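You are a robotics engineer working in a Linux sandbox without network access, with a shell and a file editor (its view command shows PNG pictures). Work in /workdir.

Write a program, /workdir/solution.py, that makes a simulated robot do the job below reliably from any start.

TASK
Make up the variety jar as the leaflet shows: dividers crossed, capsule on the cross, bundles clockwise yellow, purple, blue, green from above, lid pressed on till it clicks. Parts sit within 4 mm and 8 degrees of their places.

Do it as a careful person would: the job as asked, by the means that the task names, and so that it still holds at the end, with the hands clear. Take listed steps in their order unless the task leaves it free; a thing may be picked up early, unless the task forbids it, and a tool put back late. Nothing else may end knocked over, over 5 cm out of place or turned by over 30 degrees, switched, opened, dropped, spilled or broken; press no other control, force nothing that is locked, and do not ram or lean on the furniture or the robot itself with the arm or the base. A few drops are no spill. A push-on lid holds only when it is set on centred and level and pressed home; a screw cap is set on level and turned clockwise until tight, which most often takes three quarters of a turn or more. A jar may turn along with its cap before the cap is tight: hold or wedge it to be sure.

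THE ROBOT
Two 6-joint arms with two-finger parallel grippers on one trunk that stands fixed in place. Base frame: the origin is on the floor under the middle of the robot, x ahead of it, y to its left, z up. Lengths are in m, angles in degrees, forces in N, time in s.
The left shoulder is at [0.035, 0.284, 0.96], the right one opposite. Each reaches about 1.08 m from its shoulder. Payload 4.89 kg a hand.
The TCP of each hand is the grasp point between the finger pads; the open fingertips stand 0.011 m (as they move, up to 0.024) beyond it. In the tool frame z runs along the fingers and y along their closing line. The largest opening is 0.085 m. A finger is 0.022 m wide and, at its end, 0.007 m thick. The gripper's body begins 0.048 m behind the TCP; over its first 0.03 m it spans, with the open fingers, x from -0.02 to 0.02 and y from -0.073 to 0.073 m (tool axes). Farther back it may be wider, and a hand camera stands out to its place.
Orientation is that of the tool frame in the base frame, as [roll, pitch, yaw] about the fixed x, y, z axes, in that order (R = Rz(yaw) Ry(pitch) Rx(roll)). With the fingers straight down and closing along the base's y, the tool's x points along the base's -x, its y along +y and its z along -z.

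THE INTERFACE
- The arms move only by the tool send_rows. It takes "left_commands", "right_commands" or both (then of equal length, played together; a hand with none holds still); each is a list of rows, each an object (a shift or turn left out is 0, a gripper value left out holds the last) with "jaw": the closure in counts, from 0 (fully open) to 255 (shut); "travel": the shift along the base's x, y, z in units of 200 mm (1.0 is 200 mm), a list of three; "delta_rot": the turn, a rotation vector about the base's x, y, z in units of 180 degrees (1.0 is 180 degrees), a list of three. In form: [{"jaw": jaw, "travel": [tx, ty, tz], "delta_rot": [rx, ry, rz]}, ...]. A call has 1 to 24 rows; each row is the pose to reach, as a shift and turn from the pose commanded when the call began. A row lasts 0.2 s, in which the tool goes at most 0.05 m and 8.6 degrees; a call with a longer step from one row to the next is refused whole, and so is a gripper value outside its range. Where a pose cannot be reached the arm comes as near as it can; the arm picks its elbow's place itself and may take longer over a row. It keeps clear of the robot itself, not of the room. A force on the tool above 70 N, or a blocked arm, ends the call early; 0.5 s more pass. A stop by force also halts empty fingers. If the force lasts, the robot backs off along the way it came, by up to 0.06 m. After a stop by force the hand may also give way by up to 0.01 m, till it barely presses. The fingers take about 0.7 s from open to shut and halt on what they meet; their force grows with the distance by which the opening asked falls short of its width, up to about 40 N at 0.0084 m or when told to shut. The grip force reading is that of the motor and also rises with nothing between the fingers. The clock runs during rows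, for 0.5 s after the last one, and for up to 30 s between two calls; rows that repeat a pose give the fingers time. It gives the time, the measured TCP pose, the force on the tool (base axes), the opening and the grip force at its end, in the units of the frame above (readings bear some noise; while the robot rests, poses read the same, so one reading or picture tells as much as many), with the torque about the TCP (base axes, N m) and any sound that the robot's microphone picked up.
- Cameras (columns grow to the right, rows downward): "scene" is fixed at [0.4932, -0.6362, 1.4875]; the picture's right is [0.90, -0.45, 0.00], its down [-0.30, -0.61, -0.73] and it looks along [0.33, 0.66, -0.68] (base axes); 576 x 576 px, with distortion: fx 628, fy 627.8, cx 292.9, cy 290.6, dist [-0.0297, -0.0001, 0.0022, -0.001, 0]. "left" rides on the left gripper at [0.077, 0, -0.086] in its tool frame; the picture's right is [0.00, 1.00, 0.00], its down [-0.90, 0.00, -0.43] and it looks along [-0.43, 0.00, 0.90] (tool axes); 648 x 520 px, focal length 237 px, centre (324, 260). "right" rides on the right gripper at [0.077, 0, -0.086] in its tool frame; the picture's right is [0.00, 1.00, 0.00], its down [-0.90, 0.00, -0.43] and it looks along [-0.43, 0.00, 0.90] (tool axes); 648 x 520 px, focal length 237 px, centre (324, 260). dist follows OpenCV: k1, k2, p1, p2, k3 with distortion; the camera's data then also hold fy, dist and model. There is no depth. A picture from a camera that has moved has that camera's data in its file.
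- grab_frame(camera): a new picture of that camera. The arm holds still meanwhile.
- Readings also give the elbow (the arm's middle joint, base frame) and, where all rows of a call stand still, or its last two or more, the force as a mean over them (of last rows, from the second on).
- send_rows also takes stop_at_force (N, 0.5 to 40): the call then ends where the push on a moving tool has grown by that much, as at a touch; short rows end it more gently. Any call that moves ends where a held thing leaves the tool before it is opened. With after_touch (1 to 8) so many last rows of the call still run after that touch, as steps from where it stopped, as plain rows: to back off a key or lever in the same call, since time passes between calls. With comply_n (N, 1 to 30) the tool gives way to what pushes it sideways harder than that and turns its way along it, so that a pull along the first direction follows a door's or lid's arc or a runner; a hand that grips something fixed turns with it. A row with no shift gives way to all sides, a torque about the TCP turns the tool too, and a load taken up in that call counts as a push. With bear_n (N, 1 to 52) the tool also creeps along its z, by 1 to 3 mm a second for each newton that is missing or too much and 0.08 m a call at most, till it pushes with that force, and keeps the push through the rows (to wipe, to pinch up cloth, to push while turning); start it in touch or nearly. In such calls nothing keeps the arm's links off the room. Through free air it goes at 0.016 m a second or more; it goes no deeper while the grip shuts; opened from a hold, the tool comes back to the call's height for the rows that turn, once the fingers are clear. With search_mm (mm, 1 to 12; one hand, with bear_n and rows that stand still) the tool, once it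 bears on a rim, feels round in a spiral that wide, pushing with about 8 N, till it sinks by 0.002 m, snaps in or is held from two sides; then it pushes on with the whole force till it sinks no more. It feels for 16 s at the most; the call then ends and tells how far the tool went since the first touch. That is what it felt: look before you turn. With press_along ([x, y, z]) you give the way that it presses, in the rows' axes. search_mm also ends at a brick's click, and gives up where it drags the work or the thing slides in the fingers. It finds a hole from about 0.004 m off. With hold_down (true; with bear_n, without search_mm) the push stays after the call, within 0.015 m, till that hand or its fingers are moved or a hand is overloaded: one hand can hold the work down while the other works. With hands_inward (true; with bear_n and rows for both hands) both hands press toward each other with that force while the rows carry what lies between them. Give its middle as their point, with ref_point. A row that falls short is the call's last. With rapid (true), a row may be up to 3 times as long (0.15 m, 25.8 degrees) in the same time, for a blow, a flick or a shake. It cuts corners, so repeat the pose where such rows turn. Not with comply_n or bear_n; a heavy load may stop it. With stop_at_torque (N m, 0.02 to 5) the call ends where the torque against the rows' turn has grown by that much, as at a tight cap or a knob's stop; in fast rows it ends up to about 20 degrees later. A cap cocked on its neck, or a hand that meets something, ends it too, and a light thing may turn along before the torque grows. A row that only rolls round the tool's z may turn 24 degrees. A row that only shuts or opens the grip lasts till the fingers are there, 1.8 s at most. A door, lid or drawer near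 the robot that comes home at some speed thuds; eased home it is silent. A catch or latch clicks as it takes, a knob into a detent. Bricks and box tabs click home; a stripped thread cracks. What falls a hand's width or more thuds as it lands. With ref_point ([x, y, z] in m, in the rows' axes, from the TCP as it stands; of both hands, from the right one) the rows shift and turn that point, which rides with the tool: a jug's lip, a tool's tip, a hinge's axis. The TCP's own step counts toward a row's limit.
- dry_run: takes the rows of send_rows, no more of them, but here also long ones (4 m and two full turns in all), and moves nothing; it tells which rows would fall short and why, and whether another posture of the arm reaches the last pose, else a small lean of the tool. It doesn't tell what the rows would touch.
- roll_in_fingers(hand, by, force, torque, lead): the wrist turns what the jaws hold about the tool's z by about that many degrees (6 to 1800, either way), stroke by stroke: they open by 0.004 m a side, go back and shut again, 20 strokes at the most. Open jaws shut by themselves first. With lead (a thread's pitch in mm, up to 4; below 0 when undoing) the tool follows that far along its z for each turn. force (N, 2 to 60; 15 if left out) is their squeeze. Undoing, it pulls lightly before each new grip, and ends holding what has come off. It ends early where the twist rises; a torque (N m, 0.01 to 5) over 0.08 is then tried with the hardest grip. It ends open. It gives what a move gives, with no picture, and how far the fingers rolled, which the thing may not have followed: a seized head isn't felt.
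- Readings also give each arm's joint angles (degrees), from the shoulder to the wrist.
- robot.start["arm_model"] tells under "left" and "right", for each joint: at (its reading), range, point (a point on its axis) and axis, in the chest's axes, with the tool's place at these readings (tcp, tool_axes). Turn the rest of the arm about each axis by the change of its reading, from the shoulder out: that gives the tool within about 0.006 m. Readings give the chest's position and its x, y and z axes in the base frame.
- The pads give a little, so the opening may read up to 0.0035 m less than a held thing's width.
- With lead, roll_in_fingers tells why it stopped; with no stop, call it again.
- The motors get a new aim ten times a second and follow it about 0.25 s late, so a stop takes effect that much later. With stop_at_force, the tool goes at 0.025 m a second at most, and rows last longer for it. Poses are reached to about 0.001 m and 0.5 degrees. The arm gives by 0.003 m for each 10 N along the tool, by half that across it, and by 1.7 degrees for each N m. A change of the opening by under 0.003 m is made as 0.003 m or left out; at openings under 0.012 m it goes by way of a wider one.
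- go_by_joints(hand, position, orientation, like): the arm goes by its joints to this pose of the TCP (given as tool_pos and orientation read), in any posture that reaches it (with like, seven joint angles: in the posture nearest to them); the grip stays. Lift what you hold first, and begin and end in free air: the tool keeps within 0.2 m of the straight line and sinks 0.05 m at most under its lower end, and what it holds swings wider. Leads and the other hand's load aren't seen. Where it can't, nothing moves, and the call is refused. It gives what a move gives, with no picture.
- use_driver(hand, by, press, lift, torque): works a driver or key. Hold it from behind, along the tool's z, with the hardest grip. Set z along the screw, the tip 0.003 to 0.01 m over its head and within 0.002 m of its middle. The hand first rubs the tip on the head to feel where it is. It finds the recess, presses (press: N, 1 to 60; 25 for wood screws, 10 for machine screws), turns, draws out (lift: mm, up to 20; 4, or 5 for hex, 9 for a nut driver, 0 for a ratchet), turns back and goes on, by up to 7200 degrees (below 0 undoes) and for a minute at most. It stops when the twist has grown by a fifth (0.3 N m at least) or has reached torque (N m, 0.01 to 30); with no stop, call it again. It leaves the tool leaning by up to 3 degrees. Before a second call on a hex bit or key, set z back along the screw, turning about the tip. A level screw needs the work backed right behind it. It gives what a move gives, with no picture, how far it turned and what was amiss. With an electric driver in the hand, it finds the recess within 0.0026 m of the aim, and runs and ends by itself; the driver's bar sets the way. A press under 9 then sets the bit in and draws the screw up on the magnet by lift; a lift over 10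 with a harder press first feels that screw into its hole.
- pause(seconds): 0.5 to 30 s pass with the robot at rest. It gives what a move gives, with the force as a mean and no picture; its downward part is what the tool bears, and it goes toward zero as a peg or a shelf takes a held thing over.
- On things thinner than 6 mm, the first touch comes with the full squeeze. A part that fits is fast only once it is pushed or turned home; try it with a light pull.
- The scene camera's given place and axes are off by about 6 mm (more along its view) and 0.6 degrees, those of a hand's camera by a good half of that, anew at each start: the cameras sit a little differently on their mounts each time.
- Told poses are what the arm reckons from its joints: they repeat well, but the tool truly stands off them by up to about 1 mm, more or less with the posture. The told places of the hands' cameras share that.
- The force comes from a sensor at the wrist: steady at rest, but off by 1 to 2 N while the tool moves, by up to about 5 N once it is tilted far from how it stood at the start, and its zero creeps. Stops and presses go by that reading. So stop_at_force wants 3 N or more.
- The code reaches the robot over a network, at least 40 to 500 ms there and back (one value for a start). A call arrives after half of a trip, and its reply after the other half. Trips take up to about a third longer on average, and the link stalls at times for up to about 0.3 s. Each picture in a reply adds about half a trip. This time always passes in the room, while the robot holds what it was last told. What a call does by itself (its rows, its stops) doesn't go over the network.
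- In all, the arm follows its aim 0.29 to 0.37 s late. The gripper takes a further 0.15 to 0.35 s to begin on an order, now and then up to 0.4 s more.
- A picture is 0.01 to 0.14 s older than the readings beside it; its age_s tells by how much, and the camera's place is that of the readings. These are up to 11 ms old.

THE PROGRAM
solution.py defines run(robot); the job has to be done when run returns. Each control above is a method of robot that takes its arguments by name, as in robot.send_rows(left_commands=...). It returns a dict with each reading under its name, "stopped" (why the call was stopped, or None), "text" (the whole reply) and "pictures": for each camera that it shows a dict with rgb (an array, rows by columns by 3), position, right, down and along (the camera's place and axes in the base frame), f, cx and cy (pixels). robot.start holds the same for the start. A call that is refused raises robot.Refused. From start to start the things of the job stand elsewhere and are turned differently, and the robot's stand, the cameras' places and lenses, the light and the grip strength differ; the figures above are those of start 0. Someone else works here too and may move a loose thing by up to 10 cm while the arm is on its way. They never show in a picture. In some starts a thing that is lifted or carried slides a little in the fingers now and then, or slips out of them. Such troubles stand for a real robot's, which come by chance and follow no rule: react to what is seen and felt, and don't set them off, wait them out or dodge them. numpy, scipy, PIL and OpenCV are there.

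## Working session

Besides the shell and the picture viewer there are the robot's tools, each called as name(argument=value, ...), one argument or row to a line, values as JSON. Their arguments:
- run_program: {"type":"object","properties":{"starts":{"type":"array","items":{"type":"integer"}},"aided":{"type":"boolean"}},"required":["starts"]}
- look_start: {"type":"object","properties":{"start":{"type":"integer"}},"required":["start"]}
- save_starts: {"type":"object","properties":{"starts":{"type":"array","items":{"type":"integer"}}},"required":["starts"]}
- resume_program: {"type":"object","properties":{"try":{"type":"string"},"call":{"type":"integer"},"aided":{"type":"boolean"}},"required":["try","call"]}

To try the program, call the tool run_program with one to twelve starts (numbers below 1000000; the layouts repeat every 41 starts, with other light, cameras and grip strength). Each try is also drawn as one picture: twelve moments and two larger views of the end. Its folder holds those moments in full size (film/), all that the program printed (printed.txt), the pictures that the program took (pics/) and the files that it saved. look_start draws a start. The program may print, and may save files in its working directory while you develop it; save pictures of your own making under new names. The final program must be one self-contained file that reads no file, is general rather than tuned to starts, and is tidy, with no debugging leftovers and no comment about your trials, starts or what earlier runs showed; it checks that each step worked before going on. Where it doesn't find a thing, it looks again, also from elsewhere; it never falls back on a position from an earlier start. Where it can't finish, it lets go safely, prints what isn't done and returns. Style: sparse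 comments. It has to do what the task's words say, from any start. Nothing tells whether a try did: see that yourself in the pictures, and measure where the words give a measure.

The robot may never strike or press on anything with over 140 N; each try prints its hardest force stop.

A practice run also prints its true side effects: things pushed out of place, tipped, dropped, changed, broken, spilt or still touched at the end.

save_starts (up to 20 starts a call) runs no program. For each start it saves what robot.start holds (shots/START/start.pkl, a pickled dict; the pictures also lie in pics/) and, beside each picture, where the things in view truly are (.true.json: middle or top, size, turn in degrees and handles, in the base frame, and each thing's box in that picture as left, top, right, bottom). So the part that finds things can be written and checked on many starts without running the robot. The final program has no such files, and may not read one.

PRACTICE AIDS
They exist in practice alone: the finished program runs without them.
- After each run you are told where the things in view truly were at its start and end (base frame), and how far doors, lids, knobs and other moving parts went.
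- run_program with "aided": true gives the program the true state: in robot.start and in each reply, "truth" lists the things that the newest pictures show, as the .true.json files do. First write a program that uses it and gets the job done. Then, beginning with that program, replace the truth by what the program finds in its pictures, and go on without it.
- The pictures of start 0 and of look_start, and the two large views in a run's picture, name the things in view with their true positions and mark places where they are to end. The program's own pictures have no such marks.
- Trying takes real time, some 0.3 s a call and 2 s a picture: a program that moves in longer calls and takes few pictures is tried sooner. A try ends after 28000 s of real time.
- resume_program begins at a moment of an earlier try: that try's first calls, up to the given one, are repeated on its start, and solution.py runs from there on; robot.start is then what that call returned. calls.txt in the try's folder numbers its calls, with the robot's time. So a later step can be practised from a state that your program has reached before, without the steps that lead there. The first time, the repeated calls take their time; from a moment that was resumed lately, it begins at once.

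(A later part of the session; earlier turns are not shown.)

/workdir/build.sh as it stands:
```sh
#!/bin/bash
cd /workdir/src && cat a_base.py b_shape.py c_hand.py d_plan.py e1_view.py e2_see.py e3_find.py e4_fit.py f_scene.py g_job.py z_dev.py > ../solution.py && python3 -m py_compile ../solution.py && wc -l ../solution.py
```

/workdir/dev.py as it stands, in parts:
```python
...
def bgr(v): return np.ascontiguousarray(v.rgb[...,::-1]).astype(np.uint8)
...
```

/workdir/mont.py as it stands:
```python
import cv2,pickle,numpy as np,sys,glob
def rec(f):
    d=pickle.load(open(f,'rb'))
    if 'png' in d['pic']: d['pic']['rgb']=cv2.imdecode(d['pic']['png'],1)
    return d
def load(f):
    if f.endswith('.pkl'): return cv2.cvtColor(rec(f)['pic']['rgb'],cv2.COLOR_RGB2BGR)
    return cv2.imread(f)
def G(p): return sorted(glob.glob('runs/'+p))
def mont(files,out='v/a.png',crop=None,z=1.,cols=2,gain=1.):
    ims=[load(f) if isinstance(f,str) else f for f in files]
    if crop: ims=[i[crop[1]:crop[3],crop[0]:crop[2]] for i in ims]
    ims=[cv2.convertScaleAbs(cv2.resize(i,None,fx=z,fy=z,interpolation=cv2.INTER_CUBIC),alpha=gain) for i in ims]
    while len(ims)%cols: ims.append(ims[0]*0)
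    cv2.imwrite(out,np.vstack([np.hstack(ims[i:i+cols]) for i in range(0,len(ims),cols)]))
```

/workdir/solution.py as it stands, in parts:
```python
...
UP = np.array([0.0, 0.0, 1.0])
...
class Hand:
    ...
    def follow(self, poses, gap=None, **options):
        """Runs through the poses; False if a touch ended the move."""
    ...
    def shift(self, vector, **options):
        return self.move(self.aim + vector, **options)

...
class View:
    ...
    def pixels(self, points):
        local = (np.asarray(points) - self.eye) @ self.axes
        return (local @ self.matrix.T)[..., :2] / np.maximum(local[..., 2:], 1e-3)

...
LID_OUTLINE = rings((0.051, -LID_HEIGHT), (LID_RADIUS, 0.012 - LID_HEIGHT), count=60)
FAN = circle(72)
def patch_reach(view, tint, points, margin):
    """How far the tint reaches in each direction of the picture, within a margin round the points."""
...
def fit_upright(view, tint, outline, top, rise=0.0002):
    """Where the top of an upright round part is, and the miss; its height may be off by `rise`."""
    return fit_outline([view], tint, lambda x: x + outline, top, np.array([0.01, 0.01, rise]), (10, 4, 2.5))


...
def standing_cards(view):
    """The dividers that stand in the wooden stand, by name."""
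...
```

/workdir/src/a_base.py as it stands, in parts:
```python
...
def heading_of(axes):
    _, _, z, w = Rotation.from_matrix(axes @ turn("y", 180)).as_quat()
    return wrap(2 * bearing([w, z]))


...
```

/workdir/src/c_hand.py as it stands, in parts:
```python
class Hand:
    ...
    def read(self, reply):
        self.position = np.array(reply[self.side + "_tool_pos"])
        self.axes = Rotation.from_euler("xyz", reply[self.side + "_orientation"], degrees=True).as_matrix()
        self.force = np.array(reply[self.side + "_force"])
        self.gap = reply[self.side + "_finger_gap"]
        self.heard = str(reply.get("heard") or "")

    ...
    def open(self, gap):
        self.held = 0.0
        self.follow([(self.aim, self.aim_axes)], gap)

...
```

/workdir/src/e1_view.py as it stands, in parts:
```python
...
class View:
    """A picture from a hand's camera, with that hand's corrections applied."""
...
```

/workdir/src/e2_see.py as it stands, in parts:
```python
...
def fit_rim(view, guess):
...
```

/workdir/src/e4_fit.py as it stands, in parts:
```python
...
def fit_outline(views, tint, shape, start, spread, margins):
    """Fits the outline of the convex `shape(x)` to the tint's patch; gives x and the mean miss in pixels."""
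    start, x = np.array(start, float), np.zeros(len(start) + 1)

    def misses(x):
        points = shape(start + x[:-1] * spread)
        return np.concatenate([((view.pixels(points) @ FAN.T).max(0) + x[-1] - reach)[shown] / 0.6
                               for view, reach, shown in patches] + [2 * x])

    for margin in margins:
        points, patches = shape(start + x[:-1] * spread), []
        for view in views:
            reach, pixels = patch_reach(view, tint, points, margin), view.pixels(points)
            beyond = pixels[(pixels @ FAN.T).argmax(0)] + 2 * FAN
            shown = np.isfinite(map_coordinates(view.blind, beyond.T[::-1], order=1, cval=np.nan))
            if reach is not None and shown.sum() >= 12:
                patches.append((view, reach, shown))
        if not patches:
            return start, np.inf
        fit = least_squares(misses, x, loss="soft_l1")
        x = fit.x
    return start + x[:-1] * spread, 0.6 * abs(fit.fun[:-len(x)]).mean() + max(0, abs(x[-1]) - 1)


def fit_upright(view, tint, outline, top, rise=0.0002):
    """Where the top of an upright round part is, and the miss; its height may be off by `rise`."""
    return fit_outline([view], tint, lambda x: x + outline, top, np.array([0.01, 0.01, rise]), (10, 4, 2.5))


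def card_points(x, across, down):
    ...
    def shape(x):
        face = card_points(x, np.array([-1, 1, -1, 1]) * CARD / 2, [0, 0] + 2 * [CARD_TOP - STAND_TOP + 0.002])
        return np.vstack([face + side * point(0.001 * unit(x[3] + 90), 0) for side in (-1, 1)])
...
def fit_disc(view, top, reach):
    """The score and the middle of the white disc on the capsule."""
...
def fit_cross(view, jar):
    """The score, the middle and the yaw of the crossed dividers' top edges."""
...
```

run_program(
  starts=[1],
)

```text
start 1: the program ran to its end; ended at 456 s after 273 calls; force stops 0; side effects: none; picture: runs/021_start1/film.png
truly, at the start (base frame, m): slotted divider middle [0.718, 0.231, 0.798], turned -83.0 degrees; slotted divider middle [0.777, 0.238, 0.798], turned -83.0 degrees; drying capsule middle [0.903, 0.146, 0.752], turned 129.0 degrees; small bundle middle [0.906, -0.332, 0.799], turned -100.0 degrees; small bundle middle [0.808, -0.25, 0.799], turned -88.0 degrees; small bundle middle [0.816, -0.34, 0.799], turned -76.0 degrees; small bundle middle [0.898, -0.243, 0.799], turned -64.0 degrees; knobbed copper lid middle [0.766, 0.54, 0.757], turned -173.0 degrees; bundle tray middle [0.857, -0.291, 0.748], turned -85.0 degrees; variety jar middle [0.775, 0.08, 0.817], turned -90.0 degrees; divider stand middle [0.747, 0.234, 0.755], turned -83.0 degrees
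truly, at the end (base frame, m): slotted divider middle [0.776, 0.079, 0.8], turned 88.0 degrees; slotted divider middle [0.776, 0.079, 0.8], turned -3.0 degrees; small bundle middle [0.755, 0.103, 0.805], turned -74.0 degrees; small bundle middle [0.752, 0.058, 0.805], turned -79.0 degrees; small bundle middle [0.797, 0.056, 0.805], turned -78.0 degrees; small bundle middle [0.8, 0.1, 0.805], turned -52.0 degrees; knobbed copper lid middle [0.776, 0.079, 0.894], turned -172.0 degrees
   ! left stopped in row 3 (left hand): the held thing left the tool; the commanded pose is now the measured one [0.716 0.23  0.903] 0.0 t 84.0
slot-up divider: it slipped out of the fingers
   ! left stopped in row 3 (left hand): the held thing left the tool; the commanded pose is now the measured one [0.722 0.231 0.903] 0.0 t 108.6
slot-up divider: it slipped out of the fingers
mesh 4; peck 3 ahead -0.1 slide 2 sunk 11.1; lid [0. 0.] 10 -7.3 [ 0.1 -0.1 -0.3]; lid at [ -3.777   4.285 -67.212] 0.47; lid: it does not show in its place
lid: no grasp reaches it
lid: no grasp reaches it
lid: no grasp reaches it
lid: no grasp reaches it
lid: no grasp reaches it
Stopped (gave up). Not done: lid
```

```bash
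cd /workdir && cat >> dev.py <<'EOF'
def V(p):
    out=[]
    for f in G(p):
        r=rec(f); h=types.SimpleNamespace(side=r['side'],mount=r['mount'],table_colour=r['tc'],gap=r['gap'],position=r['p'],axes=r['R'])
        v=View(r['pic'],h); v.truth=r['truth']; v.f=f; out.append(v)
    return out
EOF
ls runs/021_start1 | tr '\n' ' '; head -c 1500 runs/021_start1/calls.txt; python3 -c "
from dev import *
v=V('021_start1/*grip_slot*')+V('021_start1/*grip_lid*')+V('021_start1/*over*')[-1:]+V('021_start1/*inside*')[-1:]+V('021_start1/*near*')
for x in v: print(x.f,x.tool,heading_of(x.tool_axes),x.tool_axes[:,2],x.gap)
mont([bgr(x) for x in v],crop=(124,20,524,420),cols=4,gain=1.4)
"
```

```text
001_left_survey.pkl 002_left_survey.pkl 003_right_survey.pkl 004_right_survey.pkl 005_right_cal.pkl 006_right_cal.pkl 007_right_cal.pkl 008_right_cal.pkl 009_right_cal.pkl 010_left_cal.pkl 011_left_cal.pkl 012_left_cal.pkl 013_left_cal.pkl 014_left_cal.pkl 015_left_stand.pkl 016_left_stand.pkl 017_left_stand.pkl 018_left_inside.pkl 019_left_stand.pkl 020_left_stand.pkl 021_left_pre_slot-up.pkl 022_left_pre_slot-up.pkl 023_left_grip_slot-up.pkl 024_left_stand.pkl 025_left_stand.pkl 026_left_inside.pkl 027_left_stand.pkl 028_left_pre_slot-up.pkl 029_left_pre_slot-up.pkl 030_left_grip_slot-up.pkl 031_left_stand.pkl 032_left_stand.pkl 033_left_inside.pkl 034_left_stand.pkl 035_left_pre_slot-up.pkl 036_left_pre_slot-up.pkl 037_left_grip_slot-up.pkl 038_left_over.pkl 039_left_inside.pkl 040_left_stand.pkl 041_left_pre_slot-down.pkl 042_left_pre_slot-down.pkl 043_left_grip_slot-down.pkl 044_left_over.pkl 045_left_inside.pkl 046_left_top_capsule.pkl 047_left_pre_capsule.pkl 048_left_pre_capsule.pkl 049_left_grip_capsule.pkl 050_left_near_capsule.pkl 051_left_inside.pkl 052_right_inside.pkl 053_right_top_purple.pkl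 054_right_pre_purple.pkl 055_right_pre_purple.pkl 056_right_grip_purple.pkl 057_right_over.pkl 058_right_inside.pkl 059_right_top_blue.pkl 060_right_pre_blue.pkl 061_right_pre_blue.pkl 062_right_grip_blue.pkl 063_right_over.pkl 064_right_inside.pkl 065_right_top_green.pkl 066_right_pre_green.pkl 067_right_pre_green.pkl 068_right_grip_green.pkl 069_right_over.pkl 070_right_inside.pkl 071_right_top_yellow.pkl 072_right_pre_yellow.pkl 073_right_pre_yellow.pkl 074_right_grip_yellow.pkl 075_right_over.pkl 076_right_inside.pkl 077_left_inside.pkl 078_left_top_lid.pkl 079_left_pre_lid.pkl 080_left_pre_lid.pkl 081_left_grip_lid.pkl 082_left_over.pkl 083_left_inside.pkl 084_left_survey.pkl 085_left_survey.pkl 086_right_survey.pkl 087_right_survey.pkl calls.txt film film.png pics printed.txt solution.py 1 2.3 s send_rows
2 4.8 s send_rows
3 4.9 s grab_frame
4 7.3 s send_rows
5 7.3 s grab_frame
6 10.9 s send_rows
7 13.4 s send_rows
8 13.5 s grab_frame
9 15.8 s send_rows
10 15.9 s grab_frame
11 27.0 s send_rows
12 27.0 s grab_frame
13 28.6 s send_rows
14 28.6 s grab_frame
15 31.6 s send_rows
16 31.7 s grab_frame
17 34.7 s send_rows
18 34.7 s grab_frame
19 37.7 s send_rows
20 37.8 s grab_frame
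21 42.8 s send_rows
22 47.4 s send_rows
23 47.5 s grab_frame
24 50.0 s send_rows
25 50.0 s grab_frame
26 53.0 s send_rows
27 53.1 s grab_frame
28 56.1 s send_rows
29 56.1 s grab_frame
30 59.1 s send_rows
31 59.1 s grab_frame
32 62.9 s send_rows
33 63.0 s grab_frame
34 64.2 s send_rows
35 64.2 s grab_frame
36 65.8 s send_rows
37 65.9 s grab_frame
38 69.3 s send_rows
39 69.4 s grab_frame
40 71.3 s send_rows
41 71.3 s grab_frame
42 72.5 s send_rows
43 72.5 s grab_frame
44 77.3 s send_rows
45 77.4 s grab_frame
46 79.0 s send_rows
47 79.0 s grab_frame
48 81.0 s send_rows
49 82.5 s send_rows
50 82.6 s grab_frame
51 84.0 s send_rows
52 85.3 s send_rows
53 88.4 s send_rows
54 88.6 s grab_frame
55 89.8 s send_rows
56 89.9 s grab_frame
57 94.3 s send_rows
58 94.4 s grab_frame
59 97.1 s send_rows
60 97.2 s grab_frame
61 102.0 s send_rows
62 102.1 s grab_frame
63 103.6 s send_rows
64 103.7 s grab_frame
65 105.6 s send_rows
66 107.1 s send_rows
67 107.2 s grab_frame
68 108.6 s send_rows
69 109.9 s send_rows
70 112.8 s send_rows
71 112.9 s grab_frame
72 114.2 s send_rows
73 114.3 s grab_frame
74 118.1 runs/021_start1/023_left_grip_slot-up.pkl [0.72 0.23 0.86] -82.49991273349309 [ 0. -0. -1.] 0.002
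runs/021_start1/030_left_grip_slot-up.pkl [0.72 0.23 0.86] -82.10000000000001 [ 0.   -0.01 -1.  ] 0.002
runs/021_start1/037_left_grip_slot-up.pkl [0.73 0.23 0.86] -81.8986037252564 [ 0.01 -0.01 -1.  ] 0.002
runs/021_start1/043_left_grip_slot-down.pkl [0.78 0.24 0.86] -81.6 [ 0.   -0.01 -1.  ] 0.002
runs/021_start1/081_left_grip_lid.pkl [0.77 0.54 0.78] 0.1996509326432374 [ 0.01 -0.   -1.  ] 0.0255
runs/021_start1/082_left_over.pkl [0.78 0.08 0.96] 0.19999999999998863 [ 0.01  0.   -1.  ] 0.0252
runs/021_start1/083_left_inside.pkl [0.85 0.08 0.99] 0.30000000000001137 [ 0.01  0.   -1.  ] 0.0848
runs/021_start1/050_left_near_capsule.pkl [0.78 0.08 0.9 ] 32.5 [ 0.  0. -1.] 0.0176
```

View /workdir/v/a.png

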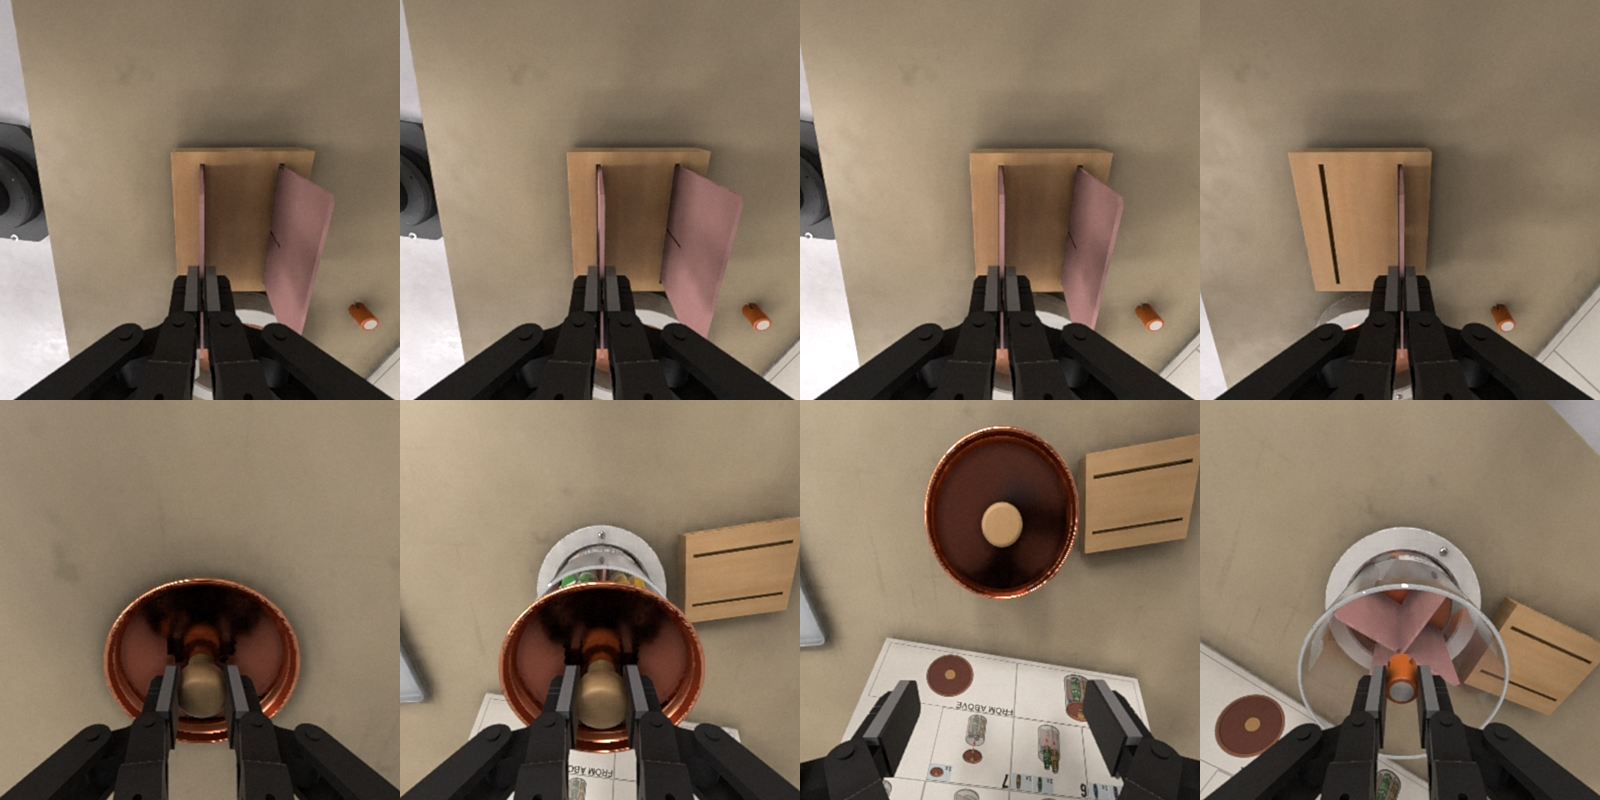

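```bash
cd /workdir && cat > src/x_exp.py <<'EOF'
def mk(robot, side):
    if "arm_model" not in robot.start:
        robot.start["arm_model"] = {"left": {"point": [[0.06, 0.42, 0]]}, "right": {"point": [[0.06, -0.42, 0]]}}
    return Hand(robot, side)
def tr(robot, cam="left", names=("slotted", "stand")):
    T = robot.grab_frame(camera=cam)["truth"]
    return [(t["name"][-4:], np.round(np.array(t["centre"]) * 1000).astype(int).tolist(), t["tilt"], t["yaw"]) for t in T if any(n in t["name"] for n in names)]
EOF
cat > xb.sh <<'EOF'
#!/bin/bash
cd /workdir && ./build.sh >/dev/null && cat src/x_exp.py - >> solution.py
EOF
chmod +x xb.sh; ./xb.sh <<'EOF'
def run(robot):
    h=mk(robot,"left"); print(h.position,h.force,tr(robot))
    h.follow([(h.aim,h.aim_axes)],0.0); print('grip',h.position,h.force,h.gap,tr(robot))
    for k in range(6):
        h.shift(0.007*UP); print(h.position,h.force,h.gap,tr(robot))
EOF
python3 -c "
from dev import *
v=V('021_start1/083*')[0]
top=np.array([.776,.079,.911])
for m in (10,4,2.5): print(np.round(patch_reach(v,'warm',top+LID_OUTLINE,m)-(v.pixels(top+LID_OUTLINE)@FAN.T).max(0),1)[::4])
print(fit_upright(v,'warm',LID_OUTLINE,top,.01))
for v in V('021_start1/0[123]*stand*'): print(v.f[-20:],standing_cards(v))
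"
```

```text
[10.2 10.1  4.9 -0.4  0.1  0.2 -0.2  0.1  0.4  0.8  0.6  0.2 -0.7 -0.1  0.2 -0.4  7.5 10.2]
[ 4.2  3.9 -0.1 -0.4  0.1  0.2 -0.2  0.1  0.4  0.8  0.6  0.2 -0.7 -0.1  0.2 -0.4 -0.2  3.9]
[ 2.8  2.3 -0.1 -0.4  0.1  0.2 -0.2  0.1  0.4  0.8  0.6  0.2 -0.7 -0.1  0.2 -0.4 -0.2  2.6]
(array([0.77, 0.08, 0.84]), np.float64(0.4685553230498623))
1/015_left_stand.pkl {'slot-down divider': array([ 0.78,  0.24,  0.85, 97.04,  1.76])}
1/016_left_stand.pkl {'slot-down divider': array([ 0.78,  0.24,  0.85, 96.72,  1.33])}
1/017_left_stand.pkl {'slot-up divider': array([ 0.72,  0.23,  0.85, 96.79, -2.73]), 'slot-down divider': array([ 0.78,  0.24,  0.85, 97.13,  3.24])}
1/019_left_stand.pkl {'slot-down divider': array([ 0.78,  0.24,  0.85, 97.08,  1.95])}
1/020_left_stand.pkl {'slot-up divider': array([ 0.72,  0.23,  0.85, 97.23, -2.51]), 'slot-down divider': array([ 0.78,  0.24,  0.85, 97.1 ,  1.65])}
1/024_left_stand.pkl {'slot-down divider': array([ 0.77,  0.24,  0.85, 97.6 , -2.62])}
1/025_left_stand.pkl {'slot-up divider': array([ 0.72,  0.23,  0.85, 97.71,  3.3 ]), 'slot-down divider': array([ 0.77,  0.24,  0.85, 97.46, -2.74])}
1/027_left_stand.pkl {'slot-up divider': array([ 0.72,  0.23,  0.85, 97.67,  4.01]), 'slot-down divider': array([ 0.77,  0.24,  0.85, 97.7 , -2.44])}
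1/031_left_stand.pkl {'slot-down divider': array([ 0.78,  0.24,  0.85, 97.8 ,  1.94])}
1/032_left_stand.pkl {'slot-up divider': array([ 0.73,  0.23,  0.85, 98.03,  4.  ]), 'slot-down divider': array([ 0.78,  0.24,  0.85, 97.8 ,  1.55])}
1/034_left_stand.pkl {'slot-up divider': array([ 0.73,  0.23,  0.85, 97.89,  4.55]), 'slot-down divider': array([ 0.78,  0.24,  0.85, 97.86,  1.89])}
```

resume_program(
  try="021_start1",
  call=48,
  aided=true,
)

```text
start 1: the program crashed; ended at 86 s after 10 calls; force stops 0; side effects: none; picture: runs/022_start1/film.png
truly, at the start (base frame, m): slotted divider middle [0.718, 0.231, 0.798], turned -83.0 degrees; slotted divider middle [0.777, 0.238, 0.798], turned -83.0 degrees; drying capsule middle [0.903, 0.146, 0.752], turned 129.0 degrees; small bundle middle [0.906, -0.332, 0.799], turned -100.0 degrees; small bundle middle [0.808, -0.25, 0.799], turned -88.0 degrees; small bundle middle [0.816, -0.34, 0.799], turned -76.0 degrees; small bundle middle [0.898, -0.243, 0.799], turned -64.0 degrees; knobbed copper lid middle [0.766, 0.54, 0.757], turned -173.0 degrees; bundle tray middle [0.857, -0.291, 0.748], turned -85.0 degrees; variety jar middle [0.775, 0.08, 0.817], turned -90.0 degrees; divider stand middle [0.747, 0.234, 0.755], turned -83.0 degrees
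truly, at the end (base frame, m): slotted divider middle [0.716, 0.231, 0.798], turned -83.0 degrees; slotted divider middle [0.77, 0.238, 0.798], turned -83.0 degrees; drying capsule middle [0.903, 0.146, 0.752], turned 129.0 degrees; small bundle middle [0.906, -0.332, 0.799], turned -100.0 degrees; small bundle middle [0.808, -0.25, 0.799], turned -88.0 degrees; small bundle middle [0.816, -0.34, 0.799], turned -76.0 degrees; small bundle middle [0.898, -0.243, 0.799], turned -64.0 degrees; knobbed copper lid middle [0.766, 0.54, 0.757], turned -173.0 degrees; divider stand middle [0.745, 0.235, 0.755], turned -83.0 degrees; variety jar middle [0.775, 0.08, 0.817], turned -90.0 degrees; leaflet middle [1.07, 0.089, 0.873], turned -101.0 degrees
[0.716 0.23  0.858] [-0.3  0.2  0.4] [('ider', [718, 231, 798], 2, -83.0), ('ider', [777, 238, 798], 178, -83.0), ('tand', [747, 234, 755], 0, -83.0)]
grip [0.716 0.23  0.858] [0.2 0.6 0.3] 0.002 [('ider', [717, 231, 798], 0, -82.0), ('ider', [771, 238, 798], 178, -82.0), ('tand', [745, 235, 755], 0, -82.0)]
[0.716 0.23  0.865] [0.7 0.1 0. ] 0.002 [('ider', [716, 231, 805], 0, -82.0), ('ider', [771, 238, 798], 177, -82.0), ('tand', [745, 235, 755], 0, -82.0)]
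[0.716 0.23  0.873] [ 0.5 -0.1 -0.1] 0.002 [('ider', [716, 231, 813], 0, -82.0), ('ider', [770, 238, 798], 177, -82.0), ('tand', [745, 235, 755], 0, -82.0)]
[0.716 0.23  0.879] [0.  0.2 0.6] 0.0025 [('ider', [716, 231, 798], 0, -83.0), ('ider', [770, 238, 798], 177, -83.0), ('tand', [745, 235, 755], 0, -83.0)]
   ! left stopped in row 1 (left hand): the held thing left the tool; the commanded pose is now the measured one [0.716 0.23  0.884] 0.0 t 86.4
Traceback (most recent call last):
  File "solution.py", line 1238, in run
    h.shift(0.007*UP); print(h.position,h.force,h.gap,tr(robot))
    ~~~~~~~^^^^^^^^^^
  File "solution.py", line 221, in shift
    return self.move(self.aim + vector, **options)
           ~~~~~~~~~^^^^^^^^^^^^^^^^^^^^^^^^^^^^^^
  File "solution.py", line 218, in move
    return self.follow(self.path((np.asarray(position, float), axes), step=step), gap, **options)
           ~~~~~~~~~~~^^^^^^^^^^^^^^^^^^^^^^^^^^^^^^^^^^^^^^^^^^^^^^^^^^^^^^^^^^^^^^^^^^^^^^^^^^^
  File "solution.py", line 199, in follow
    raise Trouble("the arm was stopped: " + reply["stopped"])
<run_path>.Trouble: the arm was stopped: stopped in row 1 (left hand): the held thing left the tool; the commanded pose is now the measured one
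```

```bash
cd /workdir && python3 - <<'EOF'
p='src/e4_fit.py'; s=open(p).read()
a=s.index('    for margin in margins:'); b=s.index('def fit_upright')
s=s[:a]+'''    for margin in margins:
        points, patches = shape(start + x[:-1] * spread), []
        for view in views:
            reach, pixels = patch_reach(view, tint, points, margin), view.pixels(points)
            if reach is None:
                continue
            beyond = pixels[(pixels @ FAN.T).argmax(0)] + 2 * FAN
            shown = np.isfinite(map_coordinates(view.blind, beyond.T[::-1], order=1, cval=np.nan))
            shown &= reach < (pixels @ FAN.T).max(0) + margin - 0.7
            if shown.sum() >= 18:
                patches.append((view, reach, shown))
        if not patches:
            return start, np.inf
        limit = np.r_[np.full(len(start), 4), 1]
        fit = least_squares(misses, x, bounds=(-limit, limit), loss="soft_l1")
        x = fit.x
    return start + x[:-1] * spread, 0.6 * abs(fit.fun[:-len(x)]).mean()


'''+s[b:]
s=s.replace("np.zeros(len(start) + 1)","np.full(len(start) + 1, 0.05)")
open(p,'w').write(s)
EOF
python3 -c "
from dev import *
np.set_printoptions(precision=4)
v=V('021_start1/083*')[0]
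top=np.array([.776,.079,.911])
print(fit_upright(v,'warm',LID_OUTLINE,top,.01))
for v in V('021_start1/0[123]*stand*'): print(v.f[-20:],{k[5:7]:c for k,c in standing_cards(v).items()})
for v in V('021_start1/0[78]*lid*'): print(v.f[-20:],fit_upright(v,'warm',LID_OUTLINE,np.array([.766,.54,.774]),.005),v.tool)
v=V('021_start1/082*')[0]; print(fit_upright(v,'warm',LID_OUTLINE,v.tool-[0,0,0.005],.005),v.tool)
v=V('021_start1/045*')[0]; j=fit_rim(v,top[:2]); print(j,fit_cross(v,j))
for v in V('021_start1/04[6-9]*'): print(v.f[-20:],fit_disc(v,np.array([.903,.146,.764]),.01),v.tool,heading_of(v.tool_axes),v.tool_axes[:,2])
v=V('021_start1/050*')[0]; print(v.tool,heading_of(v.tool_axes),v.tool_axes[:,2],fit_disc(v,np.array([.776,.079,.891]),.01))
v=V('021_start1/051*')[0]; j=fit_rim(v,top[:2]); print(j,fit_cross(v,j),fit_disc(v,np.array([.776,.079,.866]),.01))
"
```

```text
(array([0.776 , 0.0789, 0.9108]), np.float64(0.3556941245400823))
1/015_left_stand.pkl {'do': array([ 0.7781,  0.2379,  0.849 , 97.0391,  1.7646])}
1/016_left_stand.pkl {'do': array([ 0.7782,  0.2383,  0.849 , 96.7233,  1.3283])}
1/017_left_stand.pkl {'up': array([ 0.717 ,  0.2305,  0.8482, 96.7738, -1.8711]), 'do': array([ 0.7791,  0.2377,  0.8489, 97.1278,  3.2442])}
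1/019_left_stand.pkl {'do': array([ 0.7781,  0.238 ,  0.8489, 97.0889,  1.4933])}
1/020_left_stand.pkl {'up': array([ 0.7155,  0.2298,  0.849 , 97.2314, -2.5059]), 'do': array([ 0.778 ,  0.2379,  0.8489, 97.1047,  1.3505])}
1/024_left_stand.pkl {'do': array([ 0.7686,  0.237 ,  0.849 , 97.6025, -2.6228])}
1/025_left_stand.pkl {'up': array([ 0.7217,  0.2311,  0.849 , 97.7147,  3.3002]), 'do': array([ 0.7683,  0.2372,  0.849 , 97.4614, -2.743 ])}
1/027_left_stand.pkl {'up': array([ 0.7221,  0.2309,  0.8489, 97.6737,  3.8811]), 'do': array([ 0.7684,  0.2369,  0.849 , 97.7004, -2.5291])}
1/031_left_stand.pkl {'do': array([ 0.7802,  0.2387,  0.849 , 97.8023,  1.9419])}
1/032_left_stand.pkl {'up': array([ 0.7273,  0.2329,  0.849 , 98.0304,  3.9985]), 'do': array([ 0.78  ,  0.239 ,  0.849 , 97.8047,  1.4751])}
1/034_left_stand.pkl {'up': array([ 0.7276,  0.2326,  0.8489, 97.8904,  4.553 ]), 'do': array([ 0.7801,  0.239 ,  0.8489, 97.8619,  1.6398])}
078_left_top_lid.pkl (array([0.767 , 0.5404, 0.7758]), np.float64(0.4729677064877183)) [0.8408 0.5446 0.9393]
079_left_pre_lid.pkl (array([0.7655, 0.5405, 0.7754]), np.float64(0.28445239868761757)) [0.767  0.5404 0.8397]
080_left_pre_lid.pkl (array([0.7657, 0.5402, 0.7747]), np.float64(0.2390339742238084)) [0.7663 0.5402 0.8106]
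81_left_grip_lid.pkl (array([0.7656, 0.5404, 0.7749]), np.float64(0.20817901109868373)) [0.766  0.5404 0.7801]
(array([0.7741, 0.08  , 0.9549]), np.float64(1.139663982167387)) [0.7757 0.0788 0.9554]
[0.7758 0.0788] (np.float32(0.5223614), array([0.7764, 0.0785]), np.float64(-1.0))
left_top_capsule.pkl (np.float32(0.2886691), array([0.9029, 0.1461])) [0.9612 0.2087 0.9602] 0.25053161134823654 [ 0.2436 -0.0057 -0.9698]
left_pre_capsule.pkl (np.float32(0.2804976), array([0.9022, 0.146 ])) [0.9028 0.1459 0.8366] -14.700698135245176 [ 0.0059 -0.0051 -1.    ]
left_pre_capsule.pkl (np.float32(0.285579), array([0.9022, 0.146 ])) [0.9018 0.146  0.8002] -14.700698135245176 [ 0.0059 -0.0051 -1.    ]
eft_grip_capsule.pkl (np.float32(0.23745039), array([0.9021, 0.1461])) [0.9026 0.1458 0.777 ] -14.700872671050206 [ 0.0076 -0.0056 -1.    ]
[0.7764 0.0785 0.9028] 32.5 [ 0.0015  0.0009 -1.    ] (np.float32(0.27847004), array([0.7756, 0.0781]))
[0.7756 0.0789] (np.float32(0.4707677), array([0.7759, 0.0789]), np.float64(-3.0)) (np.float32(0.36669075), array([0.7759, 0.0789]))
```

```bash
cd /workdir && ./build.sh && wc -l src/*.py solution.py && cat build.sh xb.sh && cat src/a_base.py src/b_shape.py src/c_hand.py src/d_plan.py
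```

```text
1230 ../solution.py
    71 src/a_base.py
    60 src/b_shape.py
   130 src/c_hand.py
    56 src/d_plan.py
    91 src/e1_view.py
    56 src/e2_see.py
    57 src/e3_find.py
   173 src/e4_fit.py
   275 src/f_job_aided.py
   193 src/f_scene.py
   331 src/g_job.py
     7 src/x_exp.py
    12 src/z_dev.py
  1230 solution.py
  2742 total
#!/bin/bash
cd /workdir/src && cat a_base.py b_shape.py c_hand.py d_plan.py e1_view.py e2_see.py e3_find.py e4_fit.py f_scene.py g_job.py z_dev.py > ../solution.py && python3 -m py_compile ../solution.py && wc -l ../solution.py
#!/bin/bash
cd /workdir && ./build.sh >/dev/null && cat src/x_exp.py - >> solution.py
"""Makes up the variety jar: crossed dividers, capsule, four bundles and the lid."""
import itertools
from dataclasses import dataclass, replace
from functools import cached_property, partial

import cv2
import numpy as np
from scipy.ndimage import map_coordinates, maximum_filter1d
from scipy.optimize import least_squares
from scipy.spatial.transform import Rotation

UP = np.array([0.0, 0.0, 1.0])

# Heights above the floor and sizes of the parts, in m.
TABLE = 0.740
JAR_FLOOR, JAR_RIM, JAR_INNER, JAR_OUTER = 0.750, 0.888, 0.0525, 0.0545
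HOLDER_TOP, HOLDER_RADIUS = 0.770, 0.0745
CARD, CARD_TOP, CARD_SPACING, STAND_TOP = 0.101, 0.849, 0.060, 0.770
CROSS_TOP = JAR_FLOOR + CARD
CAPSULE_RADIUS, CAPSULE_HEIGHT, CAPSULE_SLOT = 0.009, 0.024, 0.009
BUNDLE_RADIUS, BUNDLE_HEIGHT, BUNDLE_TOP = 0.019, 0.110, 0.854
LID_RADIUS, LID_HEIGHT, KNOB_RADIUS = 0.0555, 0.034, 0.0128
LID_SEAT = 0.877
FIRST, SECOND = "slot-up divider", "slot-down divider"
QUARTERS = {"purple": (1, 1), "blue": (1, -1), "green": (-1, -1), "yellow": (-1, 1)}

FULL_GAP = 0.0852
CRUISE = 0.96
UPPER_ARM, FOREARM = 0.425, 0.392
CAMERA = np.array([0.077, 0.0, -0.086])


class Trouble(Exception):
    """A step could not be done."""


def unit(degrees):
    return np.array([np.cos(np.radians(degrees)), np.sin(np.radians(degrees))])


def bearing(vector):
    return np.degrees(np.arctan2(vector[1], vector[0]))


def wrap(degrees, period=360.0):
    return (degrees + period / 2) % period - period / 2


def point(xy, z):
    return np.array([xy[0], xy[1], z], float)


def turn(axis, degrees):
    return Rotation.from_euler(axis, degrees, degrees=True).as_matrix()


def attitude(heading, lean=0.0):
    """Fingers down, tipped by `lean` toward `heading` and closing across it."""
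    return turn("z", heading) @ turn("y", 180 - lean)


def heading_of(axes):
    _, _, z, w = Rotation.from_matrix(axes @ turn("y", 180)).as_quat()
    return wrap(2 * bearing([w, z]))


def tip_length(gap):
    """How far the fingertips stand beyond the TCP."""
    return np.sqrt(0.0575 ** 2 - (gap / 2 - 0.0057) ** 2) - 0.033


def box_points(xs, ys, zs, spacing=0.007):
    ticks = [np.linspace(a, b, 2 + int(abs(b - a) / spacing)) for a, b in (xs, ys, zs)]
    grid = np.stack(np.meshgrid(*ticks, indexing="ij"), -1)
    skin = np.ones(grid.shape[:3], bool)
    skin[1:-1, 1:-1, 1:-1] = False
    return grid[skin]


def gripper_points(gap):
    """Points on the outside of the gripper and its camera, in the tool frame."""
    tip, face = tip_length(gap), gap / 2
    knuckle = 0.062 + 0.011 * gap / FULL_GAP
    depths = [tip, tip - 0.007, tip - 0.008, tip - 0.047, tip - 0.056, -0.060, -0.078]
    across = [face + 0.007, face + 0.007, face + 0.013, face + 0.031, face + 0.036, knuckle, knuckle]
    along = [0.011, 0.011, 0.0135, 0.0135, 0.0135, 0.018, 0.020]
    parts = []
    for z in np.arange(tip, -0.079, -0.004):
        x, y = (np.interp(-z, np.negative(depths), v) for v in (along, across))
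        parts.append(box_points((-x, x), (-y, y), (z, z), 0.012))
    ring = np.array([unit(a) for a in range(0, 360, 15)])
    parts += [np.c_[0.043 * ring, np.full(len(ring), z)] for z in np.arange(-0.074, -0.2, -0.012)]
    parts.append(box_points((0.060, 0.098), (-0.017, 0.017), (-0.115, -0.078), 0.012))
    parts.append(box_points((-0.062, -0.04), (-0.018, 0.018), (-0.125, -0.084), 0.012))
    return np.unique(np.vstack(parts), axis=0)


def finger_corners(gap):
    """The corners of each fingertip and of the links behind it, in the tool frame."""
    tip, face = tip_length(gap), gap / 2
    for side in (-1, 1):
        pad = [(x, side * (face + y), tip + z) for x in (-0.011, 0.011) for y, z in
               ((0, 0), (0.007, 0), (0.014, -0.008), (0, -0.038), (0.026, -0.038))]
        link = [(x, side * (face + y), tip + z) for x in (-0.016, 0.016) for y, z in
                ((0, -0.036), (0.03, -0.036), (0.04, -0.06), (-0.012, -0.07))]
        yield from (np.array(pad), np.array(link))


def cylinder(centre, radius, top):
    return lambda p: np.maximum(np.hypot(*(p[:, :2] - centre).T) - radius, p[:, 2] - top)


def block(centre, yaw, half, top):
    axes = np.array([unit(yaw), unit(yaw + 90)]).T
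    return lambda p: np.maximum((abs((p[:, :2] - centre) @ axes) - half).max(1), p[:, 2] - top)


def jar_wall(centre):
    return lambda p: np.maximum(JAR_INNER - np.hypot(*(p[:, :2] - centre).T), p[:, 2] - JAR_RIM)


def board(start, end, slope=29.0, top=1.01):
    """The leaflet, leaning away from the robot behind its lower edge."""
    length = np.linalg.norm(end - start)
    along = (end - start) / length
    front = np.array([-along[1], along[0]]) * np.sign(along[1])
    normal = point(front * np.cos(np.radians(slope)), np.sin(np.radians(slope)))
    return lambda p: np.max([(p - point(start, TABLE)) @ normal, p[:, 2] - top,
                             abs((p[:, :2] - start) @ along - length / 2) - length / 2], 0)


class Hand:
    def __init__(self, robot, side):
        self.robot, self.side = robot, side
        self.inward = -1 if side == "left" else 1
        self.base = np.add(robot.start["chest position"], robot.start["arm_model"][side]["point"][0])
        self.mount, self.table_colour, self.held = np.zeros(6), None, 0.0
        self.read(robot.start)
        self.aim, self.aim_axes = self.position, self.axes

    def read(self, reply):
        self.position = np.array(reply[self.side + "_tool_pos"])
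        self.axes = Rotation.from_euler("xyz", reply[self.side + "_orientation"], degrees=True).as_matrix()
        self.force = np.array(reply[self.side + "_force"])
        self.gap = reply[self.side + "_finger_gap"]
        self.heard = str(reply.get("heard") or "")

    def wrist(self, position, axes):
        """The reach to spare at a pose (below 0 if out of range) and the middles of the wrist's joints."""
        last = position - 0.242 * axes[:, 2]
        offset = (last - self.base)[:2]
        swing = bearing(offset) - self.inward * np.degrees(np.arcsin(min(1, 0.134 / np.hypot(*offset))))
        normal = point(unit(swing + 90), 0)
        link = np.cross(axes[:, 2], normal)
        link /= np.linalg.norm(link)
        middle = last - 0.1 * link
        first = middle - self.inward * 0.134 * normal
        arm = first - self.base
        length = np.linalg.norm(arm)
        bend = np.arccos(min(1, (FOREARM ** 2 + length ** 2 - UPPER_ARM ** 2) / (2 * FOREARM * length)))
        pitch = np.degrees(np.arccos(arm[2] / length) + bend) + bearing([link[:2] @ unit(swing), link[2]])
        twist = bearing([-link @ axes[:, 0], link @ axes[:, 1]])
        free = pitch < 266 and abs(twist) < 160 and abs(heading_of(axes) - swing) < 170
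        return (UPPER_ARM + FOREARM - length if free else -1), np.array([last, middle, first])

    def spare(self, position, axes):
        return self.wrist(position, axes)[0]

    def clearance(self, position, axes, shape, obstacles):
        points, joints = position + shape @ axes.T, self.wrist(position, axes)[1]
        return min(min(solid(points).min(), solid(joints).min() - 0.06) for solid in obstacles)

    def follow(self, poses, gap=None, **options):
        """Runs through the poses; False if a touch ended the move."""
        for first in range(0, len(poses), 20):
            chunk = poses[first:first + 20]
            rows = [{"travel": ((p - self.aim) / 0.2).tolist(),
                     "delta_rot": (Rotation.from_matrix(r @ self.aim_axes.T).as_rotvec() / np.pi).tolist()}
                    for p, r in chunk]
            if gap is not None:
                for row in rows:
                    row["jaw"] = int(round(np.clip(255 * (1 - gap / FULL_GAP), 0, 255)))
            reply = self.robot.send_rows(**{self.side + "_commands": rows}, **options)
            self.read(reply)
            LOG(self, reply, chunk[-1], options)  # dev
            self.aim, self.aim_axes = chunk[-1]
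            if reply["stopped"]:
                self.aim = self.position
                if np.linalg.norm(self.axes - self.aim_axes) > 0.02:
                    self.aim_axes = self.axes
            elif not options:
                miss = self.position - self.aim
                self.aim = self.aim + miss * (1.0 if np.linalg.norm(miss) > 0.003 else 0.25)
            if self.gap < self.held / 2:
                self.held = 0.0
                raise Trouble("it slipped out of the fingers")
            if reply["stopped"]:
                if not options:
                    raise Trouble("the arm was stopped: " + reply["stopped"])
                return False
        return True

    def path(self, *goals, step=0.04):
        """Poses along straight legs; the heading turns without passing the wrist's stop."""
        poses, (p0, r0) = [], (self.aim, self.aim_axes)
        for p1, r1 in goals:
            swing = heading_of(r1) - heading_of(r0)
            rest = Rotation.from_matrix(turn("z", -swing) @ r1 @ r0.T).as_rotvec()
            angle = np.hypot(swing, np.degrees(np.linalg.norm(rest)))
            count = max(1, int(np.ceil(max(np.linalg.norm(p1 - p0) / step, angle / 7.5))))
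            poses += [(p0 + (p1 - p0) * t, turn("z", swing * t) @ Rotation.from_rotvec(rest * t).as_matrix() @ r0)
                      for t in np.arange(1, count + 1) / count]
            p0, r0 = p1, r1
        return poses

    def move(self, position, axes=None, step=0.04, gap=None, **options):
        axes = self.aim_axes if axes is None else axes
        return self.follow(self.path((np.asarray(position, float), axes), step=step), gap, **options)

    def shift(self, vector, **options):
        return self.move(self.aim + vector, **options)

    def open(self, gap):
        self.held = 0.0
        self.follow([(self.aim, self.aim_axes)], gap)

    def grip(self, width):
        """Shuts the fingers; True if they hold something of that width."""
        self.follow([(self.aim, self.aim_axes)], 0.0)
        if abs(self.gap - width) < 0.0009 + 0.06 * width:
            self.held = width
        return self.held > 0

    def within_reach(self, position, axes, spare=0.012):
        """The position, drawn toward the arm's base as far as need be."""
        inward = point((self.base - position)[:2], 0)
        for _ in range(40):
            if self.spare(position, axes) > spare:
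                break
            position = position + 0.005 * inward / np.linalg.norm(inward)
        return position

    def travel(self, position, axes, level=CRUISE, gap=None):
        """Rises to `level`, crosses over and comes down to the pose."""
        legs = []
        if self.aim[2] < level - 0.002:
            legs.append((self.within_reach(point(self.aim, level), self.aim_axes), self.aim_axes))
        if position[2] < level - 0.002:
            legs.append((self.within_reach(point(position, level), axes), axes))
        return self.follow(self.path(*legs, (position, axes)), gap)

    def lower(self, z, force=4.0):
        """Goes down to the height, or till it touches; True if it got there freely."""
        rest = self.force[2]
        arrived = self.move(point(self.aim, z), step=0.02, stop_at_force=force)
        return arrived and self.force[2] - rest < 0.75 * force

    def park(self):
        self.travel(np.array([0.45, -0.48 * self.inward, 1.1]), attitude(0), level=1.02, gap=FULL_GAP)


@dataclass
class Grasp:
    """A way to take a part by its top and to set it into the jar."""
    hand: Hand
    heading: float
    lean: float
    offset: float
    depth: float
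    width: float
    jar_heading: float = 0.0

    def pose(self, top, heading, tilt=np.eye(3)):
        """The tool's pose when the middle of the held part's top is at `top`."""
        axes = tilt @ attitude(heading, self.lean)
        inside = tilt @ point(self.offset * unit(heading), -self.depth)
        return top + inside - tip_length(self.width) * axes[:, 2], axes


def merit(hand, poses, shape, obstacles):
    """Rates poses, the first of them the lowest, by reach and clearance; None if they will not do."""
    spare = min(hand.spare(*pose) for pose in poses)
    if spare < 0.006:
        return None
    clear = hand.clearance(*poses[0], shape, obstacles)
    if clear < 0.003:
        return None
    return min(spare, 0.025) / 0.025 + 3 * min(clear, 0.014) / 0.014


def best_grasp(grasps, top, headings, opening, lift, obstacles, settings):
    """Picks the grasp that suits both the taking and the setting down.

    `settings(grasp)` yields a heading in the jar, the poses needed there and the obstacles there.
    """
    shapes = [gripper_points(gap) for gap in (opening, grasps[0].width + 0.012)]
    best, best_score = None, -np.inf
    for grasp in grasps:
        ends = []
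        for heading in headings:
            poses = [grasp.pose(top + rise * UP, heading) for rise in (0, lift)]
            ends.append((merit(grasp.hand, poses, shapes[0], obstacles), heading))
        takes = [(m - abs(h) / 400, h) for m, h in ends if m is not None]
        if not takes:
            continue
        ends = [(merit(grasp.hand, poses, shapes[1], solids), h) for h, poses, solids in settings(grasp)]
        sets = [(m - abs(h) / 400, h) for m, h in ends if m is not None]
        if not sets:
            continue
        score = max(takes)[0] + max(sets)[0] - abs(grasp.lean) / 30 - abs(grasp.offset) / 0.04 + grasp.depth / 0.012
        if score > best_score:
            best, best_score = replace(grasp, heading=max(takes)[1], jar_heading=max(sets)[1]), score
    if best is None:
        raise Trouble("no grasp reaches it")
    return best
```

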